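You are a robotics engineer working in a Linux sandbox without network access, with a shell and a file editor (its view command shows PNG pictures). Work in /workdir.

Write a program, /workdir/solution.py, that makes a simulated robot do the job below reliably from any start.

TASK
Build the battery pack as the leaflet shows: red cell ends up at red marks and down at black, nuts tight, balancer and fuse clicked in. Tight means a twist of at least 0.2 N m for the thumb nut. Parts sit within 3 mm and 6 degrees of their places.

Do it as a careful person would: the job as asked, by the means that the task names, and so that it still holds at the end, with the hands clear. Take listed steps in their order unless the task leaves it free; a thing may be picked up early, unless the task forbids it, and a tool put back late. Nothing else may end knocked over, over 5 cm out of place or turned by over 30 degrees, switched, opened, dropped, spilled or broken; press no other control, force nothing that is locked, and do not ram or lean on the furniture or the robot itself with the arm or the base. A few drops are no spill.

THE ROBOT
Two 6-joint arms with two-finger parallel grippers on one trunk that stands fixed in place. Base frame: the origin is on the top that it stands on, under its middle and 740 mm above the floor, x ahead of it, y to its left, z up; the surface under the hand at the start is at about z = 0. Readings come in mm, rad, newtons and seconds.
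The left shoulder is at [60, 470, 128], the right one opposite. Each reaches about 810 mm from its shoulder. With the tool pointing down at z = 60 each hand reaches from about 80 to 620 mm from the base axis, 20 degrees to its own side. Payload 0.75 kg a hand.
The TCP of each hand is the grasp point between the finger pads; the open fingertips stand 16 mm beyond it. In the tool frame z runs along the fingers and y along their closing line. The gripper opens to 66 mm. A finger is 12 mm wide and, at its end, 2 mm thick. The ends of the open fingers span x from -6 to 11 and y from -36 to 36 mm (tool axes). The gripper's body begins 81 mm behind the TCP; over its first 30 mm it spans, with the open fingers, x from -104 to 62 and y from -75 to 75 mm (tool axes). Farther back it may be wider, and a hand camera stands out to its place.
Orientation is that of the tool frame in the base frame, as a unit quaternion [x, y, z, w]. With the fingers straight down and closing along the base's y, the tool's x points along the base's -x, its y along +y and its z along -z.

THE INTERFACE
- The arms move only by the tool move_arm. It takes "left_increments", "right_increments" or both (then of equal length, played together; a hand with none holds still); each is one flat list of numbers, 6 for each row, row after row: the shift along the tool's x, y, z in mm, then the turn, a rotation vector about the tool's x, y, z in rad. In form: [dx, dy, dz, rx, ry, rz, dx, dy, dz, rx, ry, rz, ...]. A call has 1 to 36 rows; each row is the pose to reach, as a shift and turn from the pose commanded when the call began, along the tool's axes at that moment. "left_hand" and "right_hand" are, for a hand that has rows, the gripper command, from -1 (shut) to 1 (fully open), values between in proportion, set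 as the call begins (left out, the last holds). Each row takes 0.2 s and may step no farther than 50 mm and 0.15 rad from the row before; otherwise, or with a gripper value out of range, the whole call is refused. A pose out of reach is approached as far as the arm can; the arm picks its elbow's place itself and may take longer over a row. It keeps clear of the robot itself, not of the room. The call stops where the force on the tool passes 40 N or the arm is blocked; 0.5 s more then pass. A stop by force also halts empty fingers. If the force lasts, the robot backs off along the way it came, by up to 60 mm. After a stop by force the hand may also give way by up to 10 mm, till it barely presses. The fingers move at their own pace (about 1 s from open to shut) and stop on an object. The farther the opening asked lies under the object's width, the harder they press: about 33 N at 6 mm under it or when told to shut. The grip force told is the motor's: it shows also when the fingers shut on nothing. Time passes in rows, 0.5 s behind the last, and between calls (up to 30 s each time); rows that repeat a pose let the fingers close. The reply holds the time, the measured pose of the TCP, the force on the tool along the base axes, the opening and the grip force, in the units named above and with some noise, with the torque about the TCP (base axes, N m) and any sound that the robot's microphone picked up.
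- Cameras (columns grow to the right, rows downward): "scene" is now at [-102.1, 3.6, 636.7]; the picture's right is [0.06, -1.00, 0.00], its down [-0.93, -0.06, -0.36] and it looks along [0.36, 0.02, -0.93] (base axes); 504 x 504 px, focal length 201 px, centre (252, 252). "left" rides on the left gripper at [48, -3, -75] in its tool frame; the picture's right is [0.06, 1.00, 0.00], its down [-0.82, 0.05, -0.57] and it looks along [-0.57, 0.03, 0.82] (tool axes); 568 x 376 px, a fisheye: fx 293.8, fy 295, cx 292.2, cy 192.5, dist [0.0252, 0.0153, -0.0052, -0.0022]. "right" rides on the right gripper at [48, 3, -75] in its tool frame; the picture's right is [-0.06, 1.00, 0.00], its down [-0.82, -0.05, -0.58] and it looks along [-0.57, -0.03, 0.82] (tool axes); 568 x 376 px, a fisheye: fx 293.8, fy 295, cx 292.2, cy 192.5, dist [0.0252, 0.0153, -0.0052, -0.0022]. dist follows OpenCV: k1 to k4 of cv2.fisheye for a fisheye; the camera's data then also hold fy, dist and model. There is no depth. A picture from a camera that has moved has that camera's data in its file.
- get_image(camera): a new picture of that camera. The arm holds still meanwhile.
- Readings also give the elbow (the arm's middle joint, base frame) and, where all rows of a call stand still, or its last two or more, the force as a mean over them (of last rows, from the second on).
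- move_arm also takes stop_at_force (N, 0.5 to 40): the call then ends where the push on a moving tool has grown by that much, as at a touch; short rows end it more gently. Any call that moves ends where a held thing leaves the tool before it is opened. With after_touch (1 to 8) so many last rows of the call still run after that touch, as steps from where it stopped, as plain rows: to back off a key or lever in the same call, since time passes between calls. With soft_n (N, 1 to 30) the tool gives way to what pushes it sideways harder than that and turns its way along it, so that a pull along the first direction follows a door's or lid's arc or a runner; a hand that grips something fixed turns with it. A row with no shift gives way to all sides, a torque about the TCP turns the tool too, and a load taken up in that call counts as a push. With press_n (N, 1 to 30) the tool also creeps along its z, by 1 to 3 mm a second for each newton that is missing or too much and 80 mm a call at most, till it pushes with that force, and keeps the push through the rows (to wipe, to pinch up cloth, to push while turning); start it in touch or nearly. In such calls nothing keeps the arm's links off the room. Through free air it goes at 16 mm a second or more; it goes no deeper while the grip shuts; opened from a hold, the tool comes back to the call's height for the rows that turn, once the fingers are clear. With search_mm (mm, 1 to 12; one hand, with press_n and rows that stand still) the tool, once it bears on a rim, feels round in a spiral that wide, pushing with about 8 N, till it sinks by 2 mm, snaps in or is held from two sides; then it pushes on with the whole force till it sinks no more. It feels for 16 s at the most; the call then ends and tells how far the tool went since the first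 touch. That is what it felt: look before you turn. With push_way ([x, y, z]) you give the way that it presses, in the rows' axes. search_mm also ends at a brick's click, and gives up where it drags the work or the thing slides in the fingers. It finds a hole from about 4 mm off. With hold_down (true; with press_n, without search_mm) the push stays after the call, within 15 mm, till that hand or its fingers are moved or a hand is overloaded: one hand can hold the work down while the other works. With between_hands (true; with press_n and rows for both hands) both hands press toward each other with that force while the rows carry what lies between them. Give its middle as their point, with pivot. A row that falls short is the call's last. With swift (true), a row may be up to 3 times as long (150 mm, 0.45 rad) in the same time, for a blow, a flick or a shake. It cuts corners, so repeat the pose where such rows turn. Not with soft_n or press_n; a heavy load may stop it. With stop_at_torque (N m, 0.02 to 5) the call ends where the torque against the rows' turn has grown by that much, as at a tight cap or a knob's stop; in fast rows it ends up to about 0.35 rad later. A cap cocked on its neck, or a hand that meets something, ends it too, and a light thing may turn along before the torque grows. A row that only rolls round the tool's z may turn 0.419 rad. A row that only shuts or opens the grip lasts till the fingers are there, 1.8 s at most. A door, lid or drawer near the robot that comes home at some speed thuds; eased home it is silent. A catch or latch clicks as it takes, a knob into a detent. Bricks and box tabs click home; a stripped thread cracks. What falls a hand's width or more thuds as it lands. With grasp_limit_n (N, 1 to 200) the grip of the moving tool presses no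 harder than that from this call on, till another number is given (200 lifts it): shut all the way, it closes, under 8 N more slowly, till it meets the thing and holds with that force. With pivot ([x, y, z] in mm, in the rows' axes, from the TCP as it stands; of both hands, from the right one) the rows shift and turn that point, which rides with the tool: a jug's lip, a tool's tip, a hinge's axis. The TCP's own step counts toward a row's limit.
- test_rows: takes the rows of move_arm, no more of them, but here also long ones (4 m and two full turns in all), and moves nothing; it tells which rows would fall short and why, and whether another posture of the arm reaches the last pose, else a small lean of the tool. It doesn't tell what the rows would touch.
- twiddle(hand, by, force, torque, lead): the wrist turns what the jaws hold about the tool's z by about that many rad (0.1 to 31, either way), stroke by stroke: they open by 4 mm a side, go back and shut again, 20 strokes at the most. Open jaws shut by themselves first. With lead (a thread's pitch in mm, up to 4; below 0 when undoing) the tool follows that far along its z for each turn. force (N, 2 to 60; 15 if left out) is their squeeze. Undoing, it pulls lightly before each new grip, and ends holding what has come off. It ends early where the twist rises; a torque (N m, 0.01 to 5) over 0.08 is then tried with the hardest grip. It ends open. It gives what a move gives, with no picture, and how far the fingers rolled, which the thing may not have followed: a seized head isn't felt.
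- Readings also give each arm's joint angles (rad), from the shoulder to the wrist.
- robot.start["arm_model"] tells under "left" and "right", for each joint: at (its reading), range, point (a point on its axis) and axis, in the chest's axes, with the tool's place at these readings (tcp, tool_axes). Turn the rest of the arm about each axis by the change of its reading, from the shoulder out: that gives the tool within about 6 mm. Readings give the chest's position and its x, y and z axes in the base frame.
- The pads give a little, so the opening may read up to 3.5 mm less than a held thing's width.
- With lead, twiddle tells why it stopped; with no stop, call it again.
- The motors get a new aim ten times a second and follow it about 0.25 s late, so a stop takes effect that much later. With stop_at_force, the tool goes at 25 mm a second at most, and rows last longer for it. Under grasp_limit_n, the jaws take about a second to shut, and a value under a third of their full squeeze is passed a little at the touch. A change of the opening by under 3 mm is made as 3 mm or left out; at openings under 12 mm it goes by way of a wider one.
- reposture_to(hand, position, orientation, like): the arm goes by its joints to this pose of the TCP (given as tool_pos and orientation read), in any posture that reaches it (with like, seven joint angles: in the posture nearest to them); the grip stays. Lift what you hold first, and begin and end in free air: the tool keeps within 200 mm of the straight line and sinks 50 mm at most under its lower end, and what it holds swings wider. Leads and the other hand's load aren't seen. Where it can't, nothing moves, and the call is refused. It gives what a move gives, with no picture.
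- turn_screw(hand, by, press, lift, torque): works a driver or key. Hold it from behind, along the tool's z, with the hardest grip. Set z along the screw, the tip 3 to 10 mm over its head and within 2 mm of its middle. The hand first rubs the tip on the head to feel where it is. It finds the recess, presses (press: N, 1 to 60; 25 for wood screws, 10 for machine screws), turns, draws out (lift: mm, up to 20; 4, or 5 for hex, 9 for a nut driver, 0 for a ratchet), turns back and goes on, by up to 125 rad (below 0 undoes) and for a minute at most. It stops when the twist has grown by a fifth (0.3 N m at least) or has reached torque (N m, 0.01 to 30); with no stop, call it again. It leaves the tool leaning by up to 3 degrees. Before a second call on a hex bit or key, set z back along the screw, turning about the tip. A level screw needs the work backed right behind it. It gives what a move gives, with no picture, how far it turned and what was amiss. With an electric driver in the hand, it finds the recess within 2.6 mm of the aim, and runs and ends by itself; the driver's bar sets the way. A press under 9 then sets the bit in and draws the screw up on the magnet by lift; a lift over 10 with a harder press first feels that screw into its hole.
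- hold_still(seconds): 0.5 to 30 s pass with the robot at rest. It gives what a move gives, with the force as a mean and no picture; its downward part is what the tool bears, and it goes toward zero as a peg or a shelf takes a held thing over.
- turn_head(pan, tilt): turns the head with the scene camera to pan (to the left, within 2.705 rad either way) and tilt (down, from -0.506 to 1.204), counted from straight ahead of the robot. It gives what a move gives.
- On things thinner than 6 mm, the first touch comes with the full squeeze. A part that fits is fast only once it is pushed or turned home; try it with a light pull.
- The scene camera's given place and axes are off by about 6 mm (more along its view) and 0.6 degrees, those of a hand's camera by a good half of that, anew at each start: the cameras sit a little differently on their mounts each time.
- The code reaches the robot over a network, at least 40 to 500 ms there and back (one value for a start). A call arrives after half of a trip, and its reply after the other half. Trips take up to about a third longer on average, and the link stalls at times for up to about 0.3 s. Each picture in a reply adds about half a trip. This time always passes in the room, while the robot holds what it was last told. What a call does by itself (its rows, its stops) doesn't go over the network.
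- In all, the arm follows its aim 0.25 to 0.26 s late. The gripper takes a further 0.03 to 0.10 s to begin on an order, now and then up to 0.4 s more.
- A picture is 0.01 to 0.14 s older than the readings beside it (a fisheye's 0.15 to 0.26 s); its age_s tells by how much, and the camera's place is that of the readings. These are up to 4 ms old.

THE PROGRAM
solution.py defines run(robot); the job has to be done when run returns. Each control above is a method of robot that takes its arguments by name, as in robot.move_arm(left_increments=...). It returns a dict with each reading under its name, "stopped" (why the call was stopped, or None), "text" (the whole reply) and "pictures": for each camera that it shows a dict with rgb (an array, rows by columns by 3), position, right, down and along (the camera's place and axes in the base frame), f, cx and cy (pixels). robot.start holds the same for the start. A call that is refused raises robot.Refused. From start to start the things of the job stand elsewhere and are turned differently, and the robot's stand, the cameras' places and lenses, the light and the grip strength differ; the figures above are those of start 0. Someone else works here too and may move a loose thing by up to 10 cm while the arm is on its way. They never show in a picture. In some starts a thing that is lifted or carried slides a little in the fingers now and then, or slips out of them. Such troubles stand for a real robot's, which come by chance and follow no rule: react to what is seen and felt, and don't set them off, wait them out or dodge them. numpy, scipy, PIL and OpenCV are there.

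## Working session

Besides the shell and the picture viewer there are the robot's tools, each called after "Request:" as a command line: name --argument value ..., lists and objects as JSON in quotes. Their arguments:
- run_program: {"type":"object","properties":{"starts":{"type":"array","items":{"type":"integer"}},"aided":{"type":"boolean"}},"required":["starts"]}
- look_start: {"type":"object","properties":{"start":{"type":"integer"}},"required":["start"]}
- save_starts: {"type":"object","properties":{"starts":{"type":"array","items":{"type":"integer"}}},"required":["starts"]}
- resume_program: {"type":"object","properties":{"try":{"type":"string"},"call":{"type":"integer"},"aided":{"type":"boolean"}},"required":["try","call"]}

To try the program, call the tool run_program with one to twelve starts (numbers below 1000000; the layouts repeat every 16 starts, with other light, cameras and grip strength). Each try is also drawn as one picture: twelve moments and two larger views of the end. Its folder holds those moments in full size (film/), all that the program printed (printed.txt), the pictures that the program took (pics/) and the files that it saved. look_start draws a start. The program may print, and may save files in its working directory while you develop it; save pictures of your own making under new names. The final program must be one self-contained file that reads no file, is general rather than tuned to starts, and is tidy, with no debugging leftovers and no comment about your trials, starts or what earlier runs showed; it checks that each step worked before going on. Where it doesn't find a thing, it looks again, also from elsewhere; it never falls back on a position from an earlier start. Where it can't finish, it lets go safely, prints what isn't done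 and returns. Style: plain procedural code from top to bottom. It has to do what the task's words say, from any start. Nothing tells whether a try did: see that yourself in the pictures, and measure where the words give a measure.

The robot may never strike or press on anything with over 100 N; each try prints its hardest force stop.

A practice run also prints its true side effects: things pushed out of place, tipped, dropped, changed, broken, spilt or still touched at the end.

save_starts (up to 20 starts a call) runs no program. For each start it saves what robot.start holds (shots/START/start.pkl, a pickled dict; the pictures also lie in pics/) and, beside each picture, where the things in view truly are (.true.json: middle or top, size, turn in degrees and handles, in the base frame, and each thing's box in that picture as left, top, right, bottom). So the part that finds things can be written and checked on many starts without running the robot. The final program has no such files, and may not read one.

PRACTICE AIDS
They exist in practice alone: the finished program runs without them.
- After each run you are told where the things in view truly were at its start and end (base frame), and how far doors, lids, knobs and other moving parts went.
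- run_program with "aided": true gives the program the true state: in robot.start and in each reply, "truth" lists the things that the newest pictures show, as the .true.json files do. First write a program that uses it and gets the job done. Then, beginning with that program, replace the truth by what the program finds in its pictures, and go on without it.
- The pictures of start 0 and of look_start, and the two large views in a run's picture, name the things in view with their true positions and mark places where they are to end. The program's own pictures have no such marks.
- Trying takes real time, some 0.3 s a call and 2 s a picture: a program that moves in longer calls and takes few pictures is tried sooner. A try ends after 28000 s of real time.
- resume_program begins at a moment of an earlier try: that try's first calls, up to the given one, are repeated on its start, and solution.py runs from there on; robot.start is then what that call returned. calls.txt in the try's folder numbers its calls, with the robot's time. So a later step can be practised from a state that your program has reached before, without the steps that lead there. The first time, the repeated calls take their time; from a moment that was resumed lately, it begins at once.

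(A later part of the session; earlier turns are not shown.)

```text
truly, at the start (base frame, mm): pack base middle [215.0, 12.0, 58.0], turned -92.0 degrees; round cell middle [210.0, 268.0, 40.0], turned -103.0 degrees; round cell middle [167.0, 331.0, 40.0], turned -53.0 degrees; round cell middle [143.0, 230.0, 40.0], turned -3.0 degrees; round cell middle [198.0, 217.0, 40.0], turned 47.0 degrees; round cell middle [155.0, 281.0, 40.0], turned 97.0 degrees; round cell middle [222.0, 318.0, 40.0], turned 147.0 degrees; cell frame middle [11.0, 175.0, 12.0], turned -63.0 degrees; clamp bar middle [3.0, -238.0, 5.0], turned -76.0 degrees; cell link middle [153.0, -253.0, 15.0], turned -64.0 degrees; cell link middle [188.0, -317.0, 15.0], turned -60.0 degrees; cell link middle [223.0, -380.0, 15.0], turned -56.0 degrees; thumb nut middle [288.0, -312.0, 15.0], turned -61.0 degrees; thumb nut middle [279.0, -369.0, 15.0], turned -61.0 degrees; balancer module middle [222.0, -212.0, 30.0], turned -61.0 degrees; fuse middle [252.0, -267.0, 26.0], turned -61.0 degrees
truly, at the end (base frame, mm): pack base middle [215.0, 12.0, 58.0], turned -92.0 degrees; round cell middle [210.0, 268.0, 40.0], turned -103.0 degrees; round cell middle [167.0, 331.0, 40.0], turned -53.0 degrees; round cell middle [143.0, 230.0, 40.0], turned -3.0 degrees; round cell middle [198.0, 217.0, 40.0], turned 47.0 degrees; round cell middle [155.0, 281.0, 40.0], turned 97.0 degrees; round cell middle [222.0, 318.0, 40.0], turned 147.0 degrees; cell frame middle [11.0, 175.0, 12.0], turned -63.0 degrees; clamp bar middle [20.0, -157.0, 5.0], turned -51.0 degrees; cell link middle [117.0, -296.0, 7.0], turned -85.0 degrees; cell link middle [188.0, -310.0, 15.0], turned -62.0 degrees;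 cell link middle [221.0, -374.0, 15.0], turned -58.0 degrees; thumb nut middle [289.0, -309.0, 15.0], turned -63.0 degrees; thumb nut middle [278.0, -365.0, 15.0], turned -63.0 degrees; balancer module middle [224.0, -207.0, 30.0], turned -63.0 degrees; fuse middle [242.0, -240.0, 21.0], turned -66.0 degrees

    ~~~~^^^^^^^^^^^^^^^^^^^^^^^^^^^^^^^^^^^^^^^^
  File "solution.py", line 854, in send
    stopped = note(S.robot.move_arm(**{hand + "_increments": np.round(rows, 5).ravel().tolist()}, **options))
                   ~~~~~~~~~~~~~~~~^^^^^^^^^^^^^^^^^^^^^^^^^^^^^^^^^^^^^^^^^^^^^^^^^^^^^^^^^^^^^^^^^^^^^^^^^
  File "solution.py", line 1982, in g
    if time.time()-DEV.t0>globals().get("CONFIG",{}).get("limit",5400): raise TimeoutError('dev limit')
                                                                        ^^^^^^^^^^^^^^^^^^^^^^^^^^^^^^^
TimeoutError: dev limit
                                                                                                                                                                                                                                                                                                                                                                                                                                                                                                                                                                                                                                                                                                                                                                                                                                                                                                                                                                                                                                                                                                                                                                                                                                                                                                                                                                                                                                                                                                                                                                      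                                                                                                                                                                                                                                                                                                                                                                                                      
real 1785 calls 158

start 106: the program ran to its end; ended at 429 s after 59 calls; force stops 0; side effects: none; picture: runs/037_start106/film.png
truly, at the start (base frame, mm): pack base middle [214.0, 51.0, 58.0], turned -90.0 degrees; round cell middle [273.0, 301.0, 40.0], turned -104.0 degrees; round cell middle [231.0, 365.0, 40.0], turned -54.0 degrees; round cell middle [206.0, 264.0, 40.0], turned -4.0 degrees; round cell middle [260.0, 251.0, 40.0], turned 46.0 degrees; round cell middle [218.0, 315.0, 40.0], turned 96.0 degrees; round cell middle [285.0, 352.0, 40.0], turned 146.0 degrees; cell frame middle [76.0, 195.0, 12.0], turned -111.0 degrees; clamp bar middle [60.0, -182.0, 5.0], turned -68.0 degrees; cell link middle [214.0, -146.0, 15.0], turned -102.0 degrees; cell link middle [203.0, -217.0, 15.0], turned -98.0 degrees; cell link middle [192.0, -288.0, 15.0], turned -94.0 degrees; thumb nut middle [285.0, -276.0, 15.0], turned -99.0 degrees; thumb nut middle [243.0, -315.0, 15.0], turned -99.0 degrees; balancer module middle [294.0, -156.0, 30.0], turned -99.0 degrees; fuse middle [284.0, -218.0, 26.0], turned -99.0 degrees
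truly, at the end (base frame, mm): pack base middle [214.0, 51.0, 58.0], turned -90.0 degrees; round cell middle [273.0, 301.0, 40.0], turned -104.0 degrees; round cell middle [231.0, 365.0, 40.0], turned -54.0 degrees; round cell middle [206.0, 264.0, 40.0], turned -4.0 degrees; round cell middle [260.0, 251.0, 40.0], turned 46.0 degrees; round cell middle [218.0, 315.0, 40.0], turned 96.0 degrees; round cell middle [285.0, 352.0, 40.0], turned 146.0 degrees; cell frame middle [76.0, 195.0, 12.0], turned -111.0 degrees; clamp bar middle [60.0, -182.0, 5.0], turned -68.0 degrees; cell link middle [99.0, -122.0, 7.0], turned 50.0 degrees; cell link middle [203.0, -217.0, 15.0], turned -98.0 degrees; cell link middle [192.0, -288.0, 15.0], turned -94.0 degrees; thumb nut middle [285.0, -276.0, 15.0], turned -99.0 degrees; thumb nut middle [243.0, -315.0, 15.0], turned -99.0 degrees; balancer module middle [294.0, -156.0, 30.0], turned -99.0 degrees; fuse middle [284.0, -218.0, 26.0], turned -99.0 degrees
)
    ~~~~^^^^^^^^^^^^^^^^^^^^^^^^^^^^^^^^^^^^^^^^
  File "solution.py", line 854, in send
    stopped = note(S.robot.move_arm(**{hand + "_increments": np.round(rows, 5).ravel().tolist()}, **options))
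                   ~~~~~~~~~~~~~~~~^^^^^^^^^^^^^^^^^^^^^^^^^^^^^^^^^^^^^^^^^^^^^^^^^^^^^^^^^^^^^^^^^^^^^^^^^
  File "solution.py", line 1982, in g
    if time.time()-DEV.t0>globals().get("CONFIG",{}).get("limit",5400): raise TimeoutError('dev limit')
                                                                        ^^^^^^^^^^^^^^^^^^^^^^^^^^^^^^^
TimeoutError: dev limit
                                                                                                                                                                                                                                                                                                                                                                                                                                                                                                                                                                                                                                                                                                                                                                                                                                                                                                                                                                                                                                                                                                                                                                                                                                                                                                                                                                                                                                                                                                                                                                                                                                                                                                                                                                                                                                                                                                                                                                            
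real 1751 calls 59

start 107: the program ran to its end; ended at 537 s after 118 calls; force stops 0; side effects: none; picture: runs/037_start107/film.png
truly, at the start (base frame, mm): pack base middle [178.0, 1.0, 58.0], turned -95.0 degrees; round cell middle [310.0, 255.0, 40.0], turned -90.0 degrees; round cell middle [254.0, 307.0, 40.0], turned -40.0 degrees; round cell middle [254.0, 203.0, 40.0], turned 10.0 degrees; round cell middle [310.0, 203.0, 40.0], turned 60.0 degrees; round cell middle [254.0, 255.0, 40.0], turned 110.0 degrees; round cell middle [310.0, 307.0, 40.0], turned 160.0 degrees; cell frame middle [123.0, 284.0, 12.0], turned -106.0 degrees; clamp bar middle [-3.0, -183.0, 5.0], turned -80.0 degrees; cell link middle [183.0, -257.0, 15.0], turned -78.0 degrees; cell link middle [201.0, -326.0, 15.0], turned -74.0 degrees; cell link middle [220.0, -396.0, 15.0], turned -70.0 degrees; thumb nut middle [300.0, -346.0, 15.0], turned -75.0 degrees; thumb nut middle [278.0, -399.0, 15.0], turned -75.0 degrees; balancer module middle [259.0, -233.0, 30.0], turned -75.0 degrees; fuse middle [275.0, -294.0, 26.0], turned -75.0 degrees
truly, at the end (base frame, mm): pack base middle [178.0, 1.0, 58.0], turned -95.0 degrees; round cell middle [316.0, 253.0, 40.0], turned -86.0 degrees; round cell middle [256.0, 301.0, 40.0], turned -36.0 degrees; round cell middle [263.0, 197.0, 40.0], turned 15.0 degrees; round cell middle [319.0, 201.0, 40.0], turned 64.0 degrees; round cell middle [260.0, 249.0, 40.0], turned 114.0 degrees; round cell middle [312.0, 305.0, 40.0], turned 164.0 degrees; cell frame middle [169.0, 280.0, 11.0], turned -119.0 degrees; clamp bar middle [-3.0, -183.0, 5.0], turned -80.0 degrees; cell link middle [119.0, -269.0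, 8.0], turned -74.0 degrees; cell link middle [201.0, -326.0, 15.0], turned -74.0 degrees; cell link middle [220.0, -395.0, 15.0], turned -70.0 degrees; thumb nut middle [300.0, -346.0, 15.0], turned -75.0 degrees; thumb nut middle [278.0, -398.0, 15.0], turned -75.0 degrees; balancer module middle [259.0, -233.0, 30.0], turned -75.0 degrees; fuse middle [275.0, -294.0, 26.0], turned -75.0 degrees
_from_above(point, height, slant=slant)
  File "solution.py", line 1198, in view_from_above
    return take_view(hand)
  File "solution.py", line 526, in take_view
    return make_view(source, S.robot.get_image(camera=source)["pictures"][source])
                             ~~~~~~~~~~~~~~~~~^^^^^^^^^^^^^^^
  File "solution.py", line 1982, in g
    if time.time()-DEV.t0>globals().get("CONFIG",{}).get("limit",5400): raise TimeoutError('dev limit')
                                                                        ^^^^^^^^^^^^^^^^^^^^^^^^^^^^^^^
TimeoutError: dev limit
                                                                                                                                                                                                                                                                                                                                                                                                                                                                                                                                                                                                                                                                                                                                                                                                                                                                                                                                                                                                                                                                                                                                                                                                                                                                                                                                                                                                                                                                           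                                                                                                                                                                                                                                                                                                                                                                                                                                                                                                 
real 1768 calls 118

start 108: the program ran to its end; ended at 494 s after 152 calls; force stops 0; side effects: none; picture: runs/037_start108/film.png
truly, at the start (base frame, mm): pack base middle [191.0, -33.0, 58.0], turned -85.0 degrees; round cell middle [219.0, 295.0, 40.0], turned -92.0 degrees; round cell middle [165.0, 349.0, 40.0], turned -42.0 degrees; round cell middle [162.0, 245.0, 40.0], turned 8.0 degrees; round cell middle [218.0, 243.0, 40.0], turned 58.0 degrees; round cell middle [164.0, 297.0, 40.0], turned 108.0 degrees; round cell middle [221.0, 347.0, 40.0], turned 158.0 degrees; cell frame middle [-15.0, 194.0, 12.0], turned -74.0 degrees; clamp bar middle [30.0, -181.0, 5.0], turned -94.0 degrees; cell link middle [183.0, -274.0, 15.0], turned -86.0 degrees; cell link middle [192.0, -346.0, 15.0], turned -82.0 degrees; cell link middle [201.0, -417.0, 15.0], turned -78.0 degrees; thumb nut middle [287.0, -379.0, 15.0], turned -83.0 degrees; thumb nut middle [258.0, -428.0, 15.0], turned -83.0 degrees; balancer module middle [262.0, -261.0, 30.0], turned -83.0 degrees; fuse middle [270.0, -324.0, 26.0], turned -83.0 degrees
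truly, at the end (base frame, mm): pack base middle [191.0, -33.0, 58.0], turned -85.0 degrees; round cell middle [219.0, 295.0, 40.0], turned -92.0 degrees; round cell middle [165.0, 349.0, 40.0], turned -42.0 degrees; round cell middle [162.0, 245.0, 40.0], turned 8.0 degrees; round cell middle [218.0, 243.0, 40.0], turned 58.0 degrees; round cell middle [164.0, 297.0, 40.0], turned 108.0 degrees; round cell middle [221.0, 347.0, 40.0], turned 158.0 degrees; cell frame middle [-15.0, 194.0, 12.0], turned -74.0 degrees; clamp bar middle [30.0, -181.0, 5.0], turned -94.0 degrees; cell link middle [229.0, 422.0, 7.0], turned -90.0 degrees; cell link middle [192.0, -346.0, 15.0], turned -82.0 degrees; cell link middle [201.0, -417.0, 15.0], turned -78.0 degrees; thumb nut middle [287.0, -379.0, 15.0], turned -82.0 degrees; thumb nut middle [258.0, -428.0, 15.0], turned -83.0 degrees; balancer module middle [262.0, -261.0, 30.0], turned -83.0 degrees; fuse middle [160.0, -91.0, 30.0], turned 95.0 degrees
 two sides; the commanded pose is now the measured one
   <149> left offsets [-0.7 -0.4 -0.1  3.1 -0.5  2.8]
   <149> base: 0.88  step [ 0.4  0.2 -0.1 -0.   0.1  0.2] (5.0s)
   <149> fuse: 0.79  step [ 0.1  2.9  1.7  5.  -0.  -0. ] (2.0s)
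   [150] move l r2 {'left_hand': -0.3727272727272728} t=487.2 p=[162.7, -91.3, 39.9] F=[2.2, -9.5, 0.5] gap=20.7  
   [151] move l r5  t=488.9 p=[162.5, -91.7, 80.4] F=[-0.9, -2.2, -5.1] gap=20.7  
RESULT ok fuse 89
  TRUE fuse [160, -91, 30] [14, 46] 95 1
   [152] move l r22  t=494.2 p=[228.6, 392.6, 196.2] F=[3.7, -4.1, 1.6] gap=20.7  
                                                                                                                                                                                                                                                                                                                                                                                                                                                                                                                                                                                                                                                                                                                                                                                                                                                                                                                                                                                                                                                                                                                                                                                                                                                                                                                                                                                                                                                                                                                                                                                                                                                                                                                                                                                                                                                                                                                                                                            
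real 1424 calls 152

start 109: the program ran to its end; ended at 500 s after 124 calls; force stops 0; side effects: none; picture: runs/037_start109/film.png
truly, at the start (base frame, mm): pack base middle [205.0, 64.0, 58.0], turned -91.0 degrees; round cell middle [320.0, 369.0, 40.0], turned -95.0 degrees; round cell middle [269.0, 425.0, 40.0], turned -45.0 degrees; round cell middle [260.0, 321.0, 40.0], turned 5.0 degrees; round cell middle [316.0, 317.0, 40.0], turned 55.0 degrees; round cell middle [264.0, 373.0, 40.0], turned 105.0 degrees; round cell middle [325.0, 420.0, 40.0], turned 155.0 degrees; cell frame middle [29.0, 223.0, 12.0], turned -94.0 degrees; clamp bar middle [79.0, -161.0, 5.0], turned -92.0 degrees; cell link middle [173.0, -132.0, 15.0], turned -99.0 degrees; cell link middle [165.0, -203.0, 15.0], turned -95.0 degrees; cell link middle [157.0, -275.0, 15.0], turned -91.0 degrees; thumb nut middle [250.0, -258.0, 15.0], turned -96.0 degrees; thumb nut middle [210.0, -299.0, 15.0], turned -96.0 degrees; balancer module middle [253.0, -137.0, 30.0], turned -96.0 degrees; fuse middle [246.0, -200.0, 26.0], turned -96.0 degrees
truly, at the end (base frame, mm): pack base middle [205.0, 64.0, 58.0], turned -91.0 degrees; round cell middle [320.0, 369.0, 40.0], turned -95.0 degrees; round cell middle [269.0, 425.0, 40.0], turned -45.0 degrees; round cell middle [260.0, 321.0, 40.0], turned 5.0 degrees; round cell middle [316.0, 317.0, 40.0], turned 55.0 degrees; round cell middle [264.0, 373.0, 40.0], turned 105.0 degrees; round cell middle [325.0, 420.0, 40.0], turned 155.0 degrees; cell frame middle [34.0, 234.0, 12.0], turned -81.0 degrees; clamp bar middle [78.0, -160.0, 5.0], turned -92.0 degrees; cell link middle [102.0, -141.0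, 14.0], turned -30.0 degrees; cell link middle [165.0, -203.0, 15.0], turned -95.0 degrees; cell link middle [157.0, -275.0, 15.0], turned -91.0 degrees; thumb nut middle [250.0, -258.0, 15.0], turned -96.0 degrees; thumb nut middle [210.0, -299.0, 15.0], turned -96.0 degrees; balancer module middle [253.0, -137.0, 30.0], turned -96.0 degrees; fuse middle [246.0, -200.0, 26.0], turned -96.0 degrees

    ~~~~^^^^^^^^^^^^^^^^^^^^^^^^^^^^^^^^^^^^^^^^
  File "solution.py", line 854, in send
    stopped = note(S.robot.move_arm(**{hand + "_increments": np.round(rows, 5).ravel().tolist()}, **options))
                   ~~~~~~~~~~~~~~~~^^^^^^^^^^^^^^^^^^^^^^^^^^^^^^^^^^^^^^^^^^^^^^^^^^^^^^^^^^^^^^^^^^^^^^^^^
  File "solution.py", line 1982, in g
    if time.time()-DEV.t0>globals().get("CONFIG",{}).get("limit",5400): raise TimeoutError('dev limit')
                                                                        ^^^^^^^^^^^^^^^^^^^^^^^^^^^^^^^
TimeoutError: dev limit
                                                                                                                                                                                                                                                                                                                                                                                                                                                                                                                                                                                                                                                                                                                                                                                                                                                                                                                                                                                                                                                                                                                                                                                                                                                                                                                                                                                                                                                                          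                                                                                                                                                                                                                                                                                                                                                                                                                                                                                                  
real 1795 calls 124

start 110: the program ran to its end; ended at 513 s after 152 calls; force stops 0; side effects: none; picture: runs/037_start110/film.png
truly, at the start (base frame, mm): pack base middle [203.0, -28.0, 58.0], turned -81.0 degrees; round cell middle [270.0, 217.0, 40.0], turned -119.0 degrees; round cell middle [246.0, 290.0, 40.0], turned -69.0 degrees; round cell middle [195.0, 199.0, 40.0], turned -19.0 degrees; round cell middle [244.0, 172.0, 40.0], turned 31.0 degrees; round cell middle [221.0, 244.0, 40.0], turned 81.0 degrees; round cell middle [295.0, 263.0, 40.0], turned 131.0 degrees; cell frame middle [50.0, 196.0, 12.0], turned -89.0 degrees; clamp bar middle [11.0, -180.0, 5.0], turned -109.0 degrees; cell link middle [182.0, -260.0, 15.0], turned -87.0 degrees; cell link middle [190.0, -331.0, 15.0], turned -83.0 degrees; cell link middle [197.0, -403.0, 15.0], turned -79.0 degrees; thumb nut middle [284.0, -367.0, 15.0], turned -84.0 degrees; thumb nut middle [254.0, -415.0, 15.0], turned -84.0 degrees; balancer module middle [262.0, -248.0, 30.0], turned -84.0 degrees; fuse middle [268.0, -311.0, 26.0], turned -84.0 degrees
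truly, at the end (base frame, mm): pack base middle [203.0, -28.0, 58.0], turned -81.0 degrees; round cell middle [270.0, 217.0, 40.0], turned -119.0 degrees; round cell middle [246.0, 290.0, 40.0], turned -69.0 degrees; round cell middle [195.0, 199.0, 40.0], turned -19.0 degrees; round cell middle [244.0, 172.0, 40.0], turned 31.0 degrees; round cell middle [221.0, 244.0, 40.0], turned 81.0 degrees; round cell middle [295.0, 263.0, 40.0], turned 131.0 degrees; cell frame middle [50.0, 196.0, 12.0], turned -89.0 degrees; clamp bar middle [11.0, -180.0, 5.0], turned -109.0 degrees; cell link middle [178.0, -262.0, 15.0], turned -78.0 degrees; cell link middle [189.0, -332.0, 15.0], turned -81.0 degrees; cell link middle [197.0, -403.0, 15.0], turned -79.0 degrees; thumb nut middle [284.0, -367.0, 15.0], turned -84.0 degrees; thumb nut middle [254.0, -415.0, 15.0], turned -84.0 degrees; balancer module middle [160.0, 21.0, 34.0], turned -81.0 degrees; fuse middle [196.0, -296.0, 14.0], turned -79.0 degrees
0.4  1.8  1.8 -0.3] (0.7s)
   [150] move r r4  t=506.4 p=[271.9, -314.9, 64.1] F=[-0.4, 0.6, 2.3] gap=28.1  
   <151> right offsets [-0.5  0.2  0.3  0.3 -0.9 -2.2]
   <151> parts tray: 0.84  step [ 0.4 -0.5 -0.3  0.1  0.   0. ] (1.0s)
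   <151> fuse: 0.21 NOT SEEN step [-0. -0.  0. -0.  0.  0.] (1.6s)
   <151> fuse: 0.26 NOT SEEN step [-0. -0.  0. -0.  0.  0.] (2.5s)
Setback: the fuse isn't where it was
RESULT FAILED fuse the fuse isn't where it was
  TRUE fuse [196, -296, 14] [8, 20] -79 90
   [152] move r r24  t=513.3 p=[228.5, -382.1, 204.2] F=[2.8, 2.8, 1.6] gap=28.1  
                                                                                                                                                                                                                                                                                                                                                                                                                                                                                                                                                                                                                                                                                                                                                                                                                                                                                                                                                                                                                                                                                                                                                                                                                                                                                                                                                                                                                                                                                                                                                                                                                                                                                                                                                                                                                                                                                                                                                                            
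real 1550 calls 152

start 111: the program ran to its end; ended at 459 s after 129 calls; force stops 0; side effects: none; picture: runs/037_start111/film.png
truly, at the start (base frame, mm): pack base middle [185.0, 16.0, 58.0], turned -81.0 degrees; round cell middle [270.0, 285.0, 40.0], turned -104.0 degrees; round cell middle [228.0, 349.0, 40.0], turned -54.0 degrees; round cell middle [203.0, 248.0, 40.0], turned -4.0 degrees; round cell middle [257.0, 235.0, 40.0], turned 46.0 degrees; round cell middle [216.0, 299.0, 40.0], turned 96.0 degrees; round cell middle [282.0, 336.0, 40.0], turned 146.0 degrees; cell frame middle [59.0, 220.0, 12.0], turned -87.0 degrees; clamp bar middle [-6.0, -220.0, 5.0], turned -95.0 degrees; cell link middle [200.0, -270.0, 15.0], turned -81.0 degrees; cell link middle [215.0, -341.0, 15.0], turned -77.0 degrees; cell link middle [229.0, -411.0, 15.0], turned -73.0 degrees; thumb nut middle [312.0, -367.0, 15.0], turned -78.0 degrees; thumb nut middle [287.0, -418.0, 15.0], turned -78.0 degrees; balancer module middle [278.0, -251.0, 30.0], turned -78.0 degrees; fuse middle [291.0, -313.0, 26.0], turned -78.0 degrees
truly, at the end (base frame, mm): pack base middle [185.0, 16.0, 58.0], turned -81.0 degrees; round cell middle [270.0, 285.0, 40.0], turned -104.0 degrees; round cell middle [228.0, 349.0, 40.0], turned -54.0 degrees; round cell middle [203.0, 248.0, 40.0], turned -4.0 degrees; round cell middle [257.0, 235.0, 40.0], turned 46.0 degrees; round cell middle [216.0, 299.0, 40.0], turned 96.0 degrees; round cell middle [282.0, 336.0, 40.0], turned 146.0 degrees; cell frame middle [138.0, -344.0, 22.0], turned 170.0 degrees; clamp bar middle [-6.0, -220.0, 5.0], turned -95.0 degrees; cell link middle [200.0, -270.0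, 15.0], turned -81.0 degrees; cell link middle [215.0, -341.0, 15.0], turned -77.0 degrees; cell link middle [229.0, -411.0, 15.0], turned -73.0 degrees; thumb nut middle [340.0, -464.0, 7.0], turned 65.0 degrees; thumb nut middle [287.0, -418.0, 15.0], turned -78.0 degrees; balancer module middle [278.0, -251.0, 30.0], turned -78.0 degrees; fuse middle [291.0, -313.0, 26.0], turned -78.0 degrees
 [125] move r r5  t=446.3 p=[340.7, -463.6, 21.1] F=[1.6, -0.2, 4.3] gap=24.9  
   [126] move r r2 {'right_hand': 0.17878787878787872} t=448.0 p=[341.0, -463.6, 21.1] F=[0.9, 0.6, 0.0] gap=38.9  
   [127] move r r5  t=449.9 p=[339.3, -463.6, 68.0] F=[-0.9, -0.2, -6.5] gap=38.9  
   <128> right offsets [-0.7 -0.1 -0.  -0.6  0.4  0.8]
   <128> nut 1: 0.66  step [ 0.3  0.1  0.7  0.2 -0.2 -0.2] (3.1s)
RESULT ok nut 1 59
  TRUE nut [340, -464, 7] [0, 14] 65 0; nut [287, -418, 15] [8, 22] -78 0
   [129] move r r35  t=458.6 p=[228.4, -375.4, 199.7] F=[-0.2, 0.4, -4.0] gap=38.9  
                                                                                                                                                                                                                                                                                                                                                                                                                                                                                                                                                                                                                                                                                                                                                                                                                                                                                                                                                                                                                                                                                                                                                                                                                                                                                                                                                                                                                                                                            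                                                                                                                                                                                                                                                                                                                                                                                                                                                                                                
real 1536 calls 129
```

```bash
cd /workdir; for d in runs/037_*; do echo "== $d"; grep -aE '^(DROP|SOUGHT|  TRUE|RESULT|Setback|HAND|TAKE|Traceback|SET|real|[A-Za-z]*Error)' $d/printed.txt | cut -c1-150; done > /tmp/s.txt; wc /tmp/s.txt; grep -E '^(==|RESULT|Setback|real|.*Error)' /tmp/s.txt | sed 's/Setback: the/  -/' | tr '\n' ';' | sed 's/==/\n/g'
```

```text
  453  4496 21793 /tmp/s.txt

 runs/037_start100;Setback: no grip gets the nut 2 to its place;Setback: no grip gets the nut 2 to its place;Setback: no grip gets the nut 2 to its place;Setback: no grip gets the nut 2 to its place;Setback: no grip gets the nut 2 to its place;Setback: no grip gets the nut 2 to its place;Setback: no grip gets the nut 2 to its place;Setback: no grip gets the nut 2 to its place;RESULT FAILED nut 2 no grip gets the nut 2 to its place;TimeoutError: dev limit;real 1750 calls 130;
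 runs/037_start101;Setback: no grip gets the balancer to its place;Setback: no grip gets the balancer to its place;Setback: no grip gets the balancer to its place;Setback: no grip gets the balancer to its place;Setback: no grip gets the balancer to its place;Setback: no grip gets the balancer to its place;TimeoutError: dev limit;real 1757 calls 69;
 runs/037_start102;RESULT ok frame 62;RESULT ok link 2 51;TimeoutError: dev limit;real 1792 calls 181;
 runs/037_start103;Setback: no grip gets the balancer to its place;Setback: no grip gets the balancer to its place;  - balancer isn't where it was;  - balancer isn't where it was;  - balancer isn't where it was;Setback: no grip gets the balancer to its place;Setback: no grip gets the balancer to its place;Setback: no grip gets the balancer to its place;RESULT FAILED balancer no grip gets the balancer to its place;real 1409 calls 82;
 runs/037_start104;  - fuse isn't where it was;  - fuse isn't where it was;  - fuse isn't where it was;  - fuse isn't where it was;  - fuse isn't where it was;  - fingers missed the fuse;  - fuse isn't where it was;  - fuse isn't where it was;RESULT FAILED fuse the fuse isn't where it was;Setback: no grip gets the balancer to its place;Setback: no grip gets the balancer to its place;Setback: no grip gets the balancer to its place;Setback: no grip gets the balancer to its place;TimeoutError: dev limit;real 1796 calls 130;
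 runs/037_start105;RESULT ok link 2 36;  - bar isn't where it was;RESULT ok bar 70;Setback: no grip gets the fuse to its place;Setback: no grip gets the fuse to its place;Setback: no grip gets the fuse to its place;Setback: no grip gets the fuse to its place;TimeoutError: dev limit;real 1785 calls 158;
 runs/037_start106;TimeoutError: dev limit;real 1751 calls 59;
 runs/037_start107;RESULT ok link 2 33;  - frame has shifted in the fingers;  - frame has shifted in the fingers;Setback: no grip gets the frame to its place;TimeoutError: dev limit;real 1768 calls 118;
 runs/037_start108;RESULT ok link 2 50;  - fuse isn't where it was;RESULT ok fuse 89;real 1424 calls 152;
 runs/037_start109;RESULT ok frame 56;Setback: no grip gets the link 1 to its place;Setback: no grip gets the link 1 to its place;  - link 1 isn't where it was;  - link 1 isn't where it was;  - link 1 isn't where it was;  - fingers missed the link 1;TimeoutError: dev limit;real 1795 calls 124;
 runs/037_start110;RESULT ok balancer 63;  - fuse isn't where it was;  - fuse isn't where it was;  - fuse isn't where it was;  - fuse isn't where it was;  - fuse isn't where it was;  - fuse isn't where it was;  - fuse isn't where it was;  - fuse isn't where it was;RESULT FAILED fuse the fuse isn't where it was;real 1550 calls 152;
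 runs/037_start111;  - frame has shifted in the fingers;RESULT ok frame 57;Setback: no grip gets the nut 1 to its place;RESULT ok nut 1 59;real 1536 calls 129;
```

```bash
cd /workdir && wc -l src/*.py && cat build.py && cat /tmp/s.txt | head -150
```

```text
  280 src/a_geometry.py
   93 src/b_parts.py
  396 src/c_belief.py
  206 src/d_motion.py
  185 src/e_plan.py
  795 src/f_job.py
 1955 total
import sys,glob
parts=sorted(glob.glob('/workdir/src/[a-y]_*.py'))
text=''.join(open(p).read() for p in parts)
for extra in sys.argv[1:]: text+='\n\n'+open(extra).read()
open('/workdir/solution.py','w').write(text)
== runs/037_start100
DROP nut 2 [-48.   30.1   0. ] 63
TAKE nut 2 right 25.8 0.0 gap 41.8
  TRUE nut [249, -292, 135] [128, 142] -70 0; nut [232, -346, 15] [8, 22] -69 0
SOUGHT nut 2 [ 293.8 -249.4    7.2] axis [-0.  0.  1.] on None
  TRUE nut [288, -248, 7] [0, 14] 147 0; nut [232, -346, 15] [8, 22] -69 0
DROP nut 2 [40.6 38.1  0. ] 64
TAKE nut 2 right 25.8 0.0 gap 41.8
  TRUE nut [287, -249, 137] [130, 144] 146 0; nut [232, -346, 15] [8, 22] -69 0
SOUGHT nut 2 [ 408.  -356.8   12.6] axis [1.  0.2 0. ] on None
  TRUE nut [406, -356, 13] [-4, 30] 105 90; nut [232, -346, 15] [8, 22] -69 0
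Setback: no grip gets the nut 2 to its place
SOUGHT nut 2 [ 405.8 -356.7   12.5] axis [1.  0.3 0. ] on None
  TRUE nut [406, -356, 13] [-4, 30] 105 90; nut [232, -346, 15] [8, 22] -69 0
Setback: no grip gets the nut 2 to its place
SOUGHT nut 2 [ 396.3 -355.2   12.6] axis [1.  0.3 0. ] on None
  TRUE nut [406, -356, 13] [-4, 30] 105 90; nut [232, -346, 15] [8, 22] -69 0
Setback: no grip gets the nut 2 to its place
SOUGHT nut 2 [ 395.4 -355.4   12.6] axis [1.  0.3 0. ] on None
  TRUE nut [406, -356, 13] [-4, 30] 105 90; nut [232, -346, 15] [8, 22] -69 0
Setback: no grip gets the nut 2 to its place
SOUGHT nut 2 [ 395.7 -355.1   12.5] axis [1.  0.3 0. ] on None
  TRUE nut [406, -356, 13] [-4, 30] 105 90; nut [232, -346, 15] [8, 22] -69 0
Setback: no grip gets the nut 2 to its place
SOUGHT nut 2 [ 397.4 -354.1   12.6] axis [1.  0.3 0. ] on None
  TRUE nut [406, -356, 13] [-4, 30] 105 90; nut [232, -346, 15] [8, 22] -69 0
Setback: no grip gets the nut 2 to its place
SOUGHT nut 2 [ 396.3 -353.3   12.5] axis [1.  0.3 0. ] on None
  TRUE nut [406, -356, 13] [-4, 30] 105 90; nut [232, -346, 15] [8, 22] -69 0
Setback: no grip gets the nut 2 to its place
SOUGHT nut 2 [ 394.9 -351.8   12.5] axis [1.  0.3 0. ] on None
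  TRUE nut [406, -356, 13] [-4, 30] 105 90; nut [232, -346, 15] [8, 22] -69 0
Setback: no grip gets the nut 2 to its place
RESULT FAILED nut 2 no grip gets the nut 2 to its place
  TRUE nut [406, -356, 13] [-4, 30] 105 90; nut [232, -346, 15] [8, 22] -69 0
DROP frame [48.9 -0.6  0. ] 46
TAKE frame left 32.3 0.0 gap 48.3
  TRUE frame [48, 211, 143] [130, 155] -98 0
SOUGHT frame [ 61.8 205.5  12.2] axis [ 0. -0.  1.] on None
  TRUE frame [62, 208, 12] [0, 24] -117 0
DROP frame [-57.7  -3.9   0. ] 69
TAKE frame left 32.3 0.0 gap 48.3
  TRUE frame [62, 208, 12] [0, 24] -117 0
SOUGHT frame [ 85.  201.6  12.6] axis [0. 0. 1.] on None
  TRUE frame [62, 208, 12] [0, 24] -117 0
TAKE frame left 32.3 0.0 gap 48.3
Traceback (most recent call last):
TimeoutError: dev limit
real 1750 calls 130
== runs/037_start101
DROP balancer [5.9 5.5 0. ] 65
TAKE balancer right 14 0.0 gap 30
  TRUE module [293, -184, 152] [132, 172] -85 4
SOUGHT balancer [ 273.2 -217.4   14.5] axis [-0.7 -0.7  0. ] on parts tray
  TRUE module [275, -211, 20] [8, 31] -43 104
Setback: no grip gets the balancer to its place
SOUGHT balancer [ 273.1 -217.3   14.5] axis [-0.7 -0.7  0. ] on parts tray
  TRUE module [275, -211, 20] [8, 31] -43 104
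Setback: no grip gets the balancer to its place
SOUGHT balancer [ 273.5 -217.4   14.4] axis [-0.7 -0.7  0. ] on parts tray
  TRUE module [275, -211, 20] [8, 31] -43 104
Setback: no grip gets the balancer to its place
SOUGHT balancer [ 265.5 -226.1   14.3] axis [ 0.7  0.8 -0. ] on parts tray
  TRUE module [275, -211, 20] [8, 31] -43 104
Setback: no grip gets the balancer to its place
SOUGHT balancer [ 273.6 -216.7   14.4] axis [-0.7 -0.7  0. ] on parts tray
  TRUE module [275, -211, 20] [8, 31] -43 104
Setback: no grip gets the balancer to its place
SOUGHT balancer [ 265.7 -225.8   14.3] axis [0.7 0.8 0. ] on parts tray
  TRUE module [275, -211, 20] [8, 31] -43 104
Setback: no grip gets the balancer to its place
Traceback (most recent call last):
TimeoutError: dev limit
real 1757 calls 69
== runs/037_start102
DROP frame [69.9 -7.6  0. ] 69
TAKE frame left 32.3 0.0 gap 48.3
  TRUE frame [-12, 225, 143] [130, 156] -96 0
SOUGHT frame [-23.7 215.9  11.8] axis [-0. -0.  1.] on None
  TRUE frame [-25, 216, 12] [0, 24] -67 0
DROP frame [68.5 -2.3  0. ] 69
TAKE frame left 32.3 0.0 gap 48.3
  TRUE frame [-27, 218, 142] [129, 154] -67 0
SOUGHT frame [-29.9 214.1  12.6] axis [-0. -0.  1.] on None
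  TRUE frame [-43, 211, 12] [0, 24] -51 0
TAKE frame left 32.3 0.0 gap 48.3
  TRUE frame [-45, 210, 139] [127, 151] -51 0
SET DOWN left frame
RESULT ok frame 62
  TRUE frame [19, 211, 12] [0, 24] -51 0
DROP link 2 [13.6 31.1  0. ] 69
TAKE link 2 left 16 2.0 gap 32
  TRUE link [148, -147, 141] [134, 148] -84 0; link [162, -223, 15] [8, 22] -80 0; link [173, -294, 15] [8, 22] -76 0
SOUGHT link 2 [168.3 -55.3   8.1] axis [ 0. -1. -0.] on None
  TRUE link [172, -54, 8] [0, 16] 2 90; link [162, -223, 15] [8, 22] -80 0; link [173, -294, 15] [8, 22] -76 0
TAKE link 2 right 13.7 5.0 gap 29.7
  TRUE link [173, -50, 136] [128, 144] 3 90; link [162, -223, 15] [8, 22] -80 0; link [173, -294, 15] [8, 22] -76 0
HAND OVER link 2 left 23.6 2.0
  TRUE link [214, -3, 238] [227, 248] 180 44; link [162, -223, 15] [8, 22] -80 0; link [173, -294, 15] [8, 22] -76 0
SET DOWN left link 2
RESULT ok link 2 51
  TRUE link [116, -65, 7] [0, 14] 5 0; link [162, -223, 15] [8, 22] -80 0; link [173, -294, 15] [8, 22] -76 0
DROP nut 2 [14.7 33.   0. ] 57
TAKE nut 2 right 25.8 0.0 gap 41.8
  TRUE nut [256, -253, 137] [130, 145] -81 1; nut [230, -303, 15] [8, 22] -81 0
SOUGHT nut 2 [ 249.8 -264.3   14.9] axis [-0. -0.  1.] on parts tray
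  TRUE nut [255, -262, 15] [8, 22] -79 0; nut [230, -303, 15] [8, 22] -81 0
DROP nut 2 [39.9 30.4  0. ] 64
TAKE nut 2 right 25.8 0.0 gap 41.8
  TRUE nut [257, -262, 137] [130, 144] -79 1; nut [230, -303, 15] [8, 22] -81 0
Traceback (most recent call last):
TimeoutError: dev limit
real 1792 calls 181
== runs/037_start103
DROP balancer [-3.3 24.9  0. ] 68
TAKE balancer right 14 1.0 gap 30
  TRUE module [240, -181, 149] [129, 169] -97 2
SOUGHT balancer [ 387.7 -212.3    6.6] axis [-1.   0.2 -0. ] on None
  TRUE module [382, -209, 7] [0, 14] -103 90
Setback: no grip gets the balancer to its place
SOUGHT balancer [ 386.1 -212.1    6.7] axis [-1.   0.2 -0. ] on None
  TRUE module [382, -209, 7] [0, 14] -103 90
Setback: no grip gets the balancer to its place
SOUGHT balancer [ 310.9 -188.7   19.4] axis [-0.  0.  1.] on None
  TRUE module [382, -209, 7] [0, 14] -103 90
TAKE balancer right 14 1.0 gap 30
Setback: the balancer isn't where it was
SOUGHT balancer [ 311.2 -189.7   19.4] axis [0. 0. 1.] on None
  TRUE module [382, -209, 7] [0, 14] -103 90
TAKE balancer right 14 1.0 gap 30
Setback: the balancer isn't where it was
SOUGHT balancer [ 312.9 -188.7   19.5] axis [0. 0. 1.] on None
  TRUE module [382, -209, 7] [0, 14] -103 90
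TAKE balancer right 14 1.0 gap 30
Setback: the balancer isn't where it was
SOUGHT balancer [ 388.  -214.5    6.6] axis [-1.   0.2 -0. ] on None
  TRUE module [382, -209, 7] [0, 14] -103 90
Setback: no grip gets the balancer to its place
SOUGHT balancer [ 388.7 -214.3    6.6] axis [-1.   0.2 -0. ] on None
  TRUE module [382, -209, 7] [0, 14] -103 90
Setback: no grip gets the balancer to its place
SOUGHT balancer [ 388.8 -212.9    6.7] axis [-1.   0.2 -0. ] on None
  TRUE module [382, -209, 7] [0, 14] -103 90
Setback: no grip gets the balancer to its place
RESULT FAILED balancer no grip gets the balancer to its place
  TRUE module [382, -209, 7] [0, 14] -103 90
real 1409 calls 82
== runs/037_start104
DROP fuse [12.6 12.8  0. ] 63
TAKE fuse right 12 0.0 gap 28
```

```bash
cd /workdir && cat src/e_plan.py
```

```text
# ---------------------------------------------------------------- choosing hands and grips

PAD = np.array([2.2, 0, 11])
CLEAR_HEIGHT, LONGEST_STRETCH, NUT_WAIST = 130, 596, 8.5
LEANS, ACROSS = (0, 12, -12, 24, -24, 36, -36, 48, -48), 90 * DEG


def pinch(width, height, yaw=ACROSS, side=np.eye(4), offset=0.0, leans=LEANS, price=0.0):
    """A place to pinch a part: how wide it is there, and the pose of the pads' middle on it."""
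    return SimpleNamespace(width=width, leans=leans, price=price,
                           pads=flat(0, 0, height) @ side @ downward((0, 0, 0), yaw) @ pose((offset, 0, 0)))


def spare(width, height, side, yaw=0.0, out=0.0, offset=0.0):
    """A pinch for a part that has fallen over, or that passes between the hands."""
    return pinch(width, height, yaw, side @ pose(out * UP), offset, leans=(0, 24, -24), price=5)


OFF_MIDDLE = ([spare(32.2, 3.2, OVER, ACROSS, offset=offset) for offset in (20, -20)]
              + [spare(10, 5, SIDE, yaw, 9, offset) for yaw in (ACROSS, -ACROSS) for offset in (40, -40)])
PINCHES = {
    "cell": [pinch(21, 48), pinch(21, 22, side=OVER), pinch(21, 57, price=3), pinch(21, 13, side=OVER, price=3),
             spare(21, 18, SIDE), spare(21, 52, SIDE)],
    "frame": [pinch(32.3, 6.8)] + OFF_MIDDLE,
    "bar": [pinch(32.2, 6.8)] + OFF_MIDDLE,
    "link": [pinch(16, 8.5), pinch(23.6, 9.3, yaw=0, price=2), spare(43.5, 1.3, OVER), spare(16, 4, OVER, ACROSS),
             spare(43.5, 1.3, SIDE), spare(23.6, 9, SIDE), spare(13.7, 7.1, SIDE, ACROSS)],
    "nut": [pinch(25.8, NUT_WAIST, offset=PAD[0], leans=(0,)), spare(25.8, 7, OVER), spare(25.8, 9, SIDE)],
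    "balancer": [pinch(14, 31), pinch(44, 31, yaw=0), pinch(14, 31, offset=9, price=2), pinch(14, 31, offset=-9, price=2),
                 spare(44, 19, OVER), spare(14, 19, OVER, ACROSS), spare(44, 19, SIDE, out=1)],
    "fuse": [pinch(12, 23), pinch(29, 23, yaw=0), spare(29, 18, OVER), spare(12, 18, OVER, ACROSS),
             spare(29, 18, SIDE, out=1.5)],
}


def other(hand):
    return HANDS[1 - HANDS.index(hand)]


def alike_turns(name):
    """The turns about its own z that leave a part looking the same."""
    count = 24 if kind_of(name) in ("cell", "nut") else 2
    return [flat(0, 0, 0, 2 * np.pi * i / count) for i in range(count)]


def grips_of(name):
    """All ways to hold a part, the plainest first."""
    grips = []
    for p in PINCHES[kind_of(name)]:
        for lean in np.array(p.leans) * DEG:
            shallower = max(0, 5.3 * (np.cos(lean) - 1) + 5 * abs(np.sin(lean)))
            grips.append(SimpleNamespace(width=p.width, price=p.price + abs(lean) / (12 * DEG),
                                         hand=p.pads @ pose((0, 0, -shallower), (0, lean, 0)) @ pose(-PAD)))
    return sorted(grips, key=lambda grip: grip.price)


def clearance(T, gap, but):
    """The room between a hand at this pose and the table and all things but one."""
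    boxes = hand_boxes(gap)
    corners = apply(T, corners_of(boxes))
    room = corners[:, 2].min() - np.clip(span(but, place(but))[0], -3, 0)
    for name in known():
        form, at = form_of(name), place(name)
        if name != but and room_between(form["boxes"], apply(inverse(at), T[None, :3, 3])) < 200:
            margin = 25 * (name == "leaflet")
            room = min(room, room_between(boxes, apply(inverse(T) @ at, form["edges"][::4, :3])) - margin,
                       room_between(form["boxes"], apply(inverse(at), corners)) - margin)
    return room


def span(name, T):
    """The lowest and the highest z of a thing at a pose."""
    z = apply(T, corners_of(form_of(name)["boxes"]))[:, 2]
    return z.min(), z.max()


def overhead(T, name, part=None):
    """A pose of the hand raised till it, and a part that rides with it, clear all that stands on the table."""
    lowest = apply(T, corners_of(hand_boxes(30)))[:, 2].min()
    if name:
        lowest = min(lowest, span(name, T @ S.pose[name] if part is None else part)[0])
    return shifted(T, max(0, CLEAR_HEIGHT - lowest) * UP)


def shoulder_room(hand, T):
    """How far a hand at this pose stays from the core of its own shoulder."""
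    core = apply(inverse(T), S.arm[hand].points[0] * (1, 1, 0) + np.outer(range(20, 101, 10), UP))
    boxes = hand_boxes(30)[:, None]
    return np.linalg.norm(np.clip(core, boxes[:, :, 0], boxes[:, :, 1]) - core, axis=2).min()


def strain(hand, T):
    """How awkward a pose is for the arm; infinite if it is out of reach."""
    if stretch(hand, T) > LONGEST_STRETCH:
        return np.inf
    joints = posture(hand, T)
    if (joints < S.arm[hand].limits[0] + 0.1).any() or (joints > S.arm[hand].limits[1] - 0.1).any():
        return np.inf
    return (max(0, stretch(hand, T) - 560) / 15 + 0.5 * abs(joints[3]) + 10 * max(0, 0.35 - abs(joints[4]))
            + 0.15 * joints[5] ** 2 + 0.5 * max(0, 104 - shoulder_room(hand, T)))


def best_turn(hand, name, part, hold, gap, turn_price=0.0):
    """Of the alike turns of a part at a pose, the one that suits a hand which holds it so, and its price."""
    options = []
    for turn in alike_turns(name):
        T = part @ turn @ hold
        if T[2, 2] < -0.6 and stretch(hand, overhead(T, name, part)) < LONGEST_STRETCH:
            turned = np.linalg.norm(turn_of(inverse(place(name)) @ part @ turn))
            options.append((strain(hand, T) + turn_price * turned, part @ turn))
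    best = (np.inf, None)
    for price, turned in sorted(options, key=lambda option: option[0]):
        if price < best[0] and clearance(turned @ hold, gap, name) > 0.3:
            price += 0.3 * max(0, 5 - clearance(shifted(turned @ hold, 5 * UP), gap, name))
            best = min(best, (price, turned), key=lambda option: option[0])
    return best


def best_approach(hand, name, grip):
    """The price of coming at a lying part for a grip, its turn, and how wide the fingers can be open for that."""
    for spare_room in (16, 10, 6):
        price, part = best_turn(hand, name, place(name), grip.hand, grip.width + spare_room)
        if price < np.inf:
            break
    return price + (16 - spare_room) / 2, part, grip.width + spare_room


def grip_on(name):
    """How a part is held now."""
    return SimpleNamespace(width=S.gap[S.carrier[name]], hand=inverse(S.pose[name]))


def meeting(giver, name, held, grip):
    """Where a hand that holds a part in one grip can offer it to the other hand for another:
    the price, and the poses of both hands."""
    taker, best = other(giver), (np.inf, None, None)
    across = unit((S.arm[taker].points[0] - S.arm[giver].points[0]))
    giving, taking = hand_boxes(held.width), hand_boxes(grip.width + 16)
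    for turn in alike_turns(name)[::max(1, len(alike_turns(name)) // 4)]:
        G = inverse(held.hand) @ turn @ grip.hand
        if min(room_between(giving, apply(G, corners_of(taking))), room_between(taking, apply(inverse(G), corners_of(giving)))) < 3:
            continue
        level = pose(turn=Rotation.align_vectors([across], [unit(UP - G[:3, 2])])[0].as_rotvec())
        for roll in np.arange(12) * np.pi / 6:
            T = pose(turn=roll * across) @ level
            T = shifted(T, (210, 0, 240) - apply(T, G[:3, 3] / 2))
            price = strain(giver, T) + strain(taker, T @ G) + 3 * (T[2, 2] + (T @ G)[2, 2])
            price += 0.1 * max(0, 170 - span(name, T @ inverse(held.hand))[0])
            best = min(best, (price, T, T @ G), key=lambda option: option[0])
    return best


def cheapest(options):
    return [option[1:] for option in sorted(options, key=lambda option: option[0]) if option[0] < np.inf]


def plan(name, seat):
    """The hands and grips that hold a part in turn, from where it is to its seat; none if it can't be done."""
    holder, goal = S.carrier[name], place("base") @ seat
    picks, places, direct = [], [], [(np.inf, None)]
    if holder in HANDS:
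        held = SimpleNamespace(hand=holder, grip=grip_on(name))
        picks.append((0, held))
        if best_turn(holder, name, goal, held.grip.hand, held.grip.width + 6)[0] < np.inf:
            return [held]
    for grip in grips_of(name):
        for hand in HANDS if grip.price <= min(price for price, _ in direct) else ():
            way = SimpleNamespace(hand=hand, grip=grip)
            places.append((grip.price + best_turn(hand, name, goal, grip.hand, grip.width + 6)[0], way))
            if holder not in HANDS:
                price, way.part, way.gap = best_approach(hand, name, grip)
                picks.append((grip.price + price, way))
                direct.append((price + places[-1][0], way))
    pairs = cheapest([(a + b, first, last) for a, first in picks for b, last in places])

    def can_pass(giver, taker):
        return giver.hand != taker.hand and meeting(giver.hand, name, giver.grip, taker.grip)[0] < np.inf

    detours = ((first, way, last) for first, last in pairs[:12] for _, way in places)
    for ways in itertools.chain(cheapest(direct), pairs, detours):
        if all(map(can_pass, ways, ways[1:])):
            return ways
    return None
```

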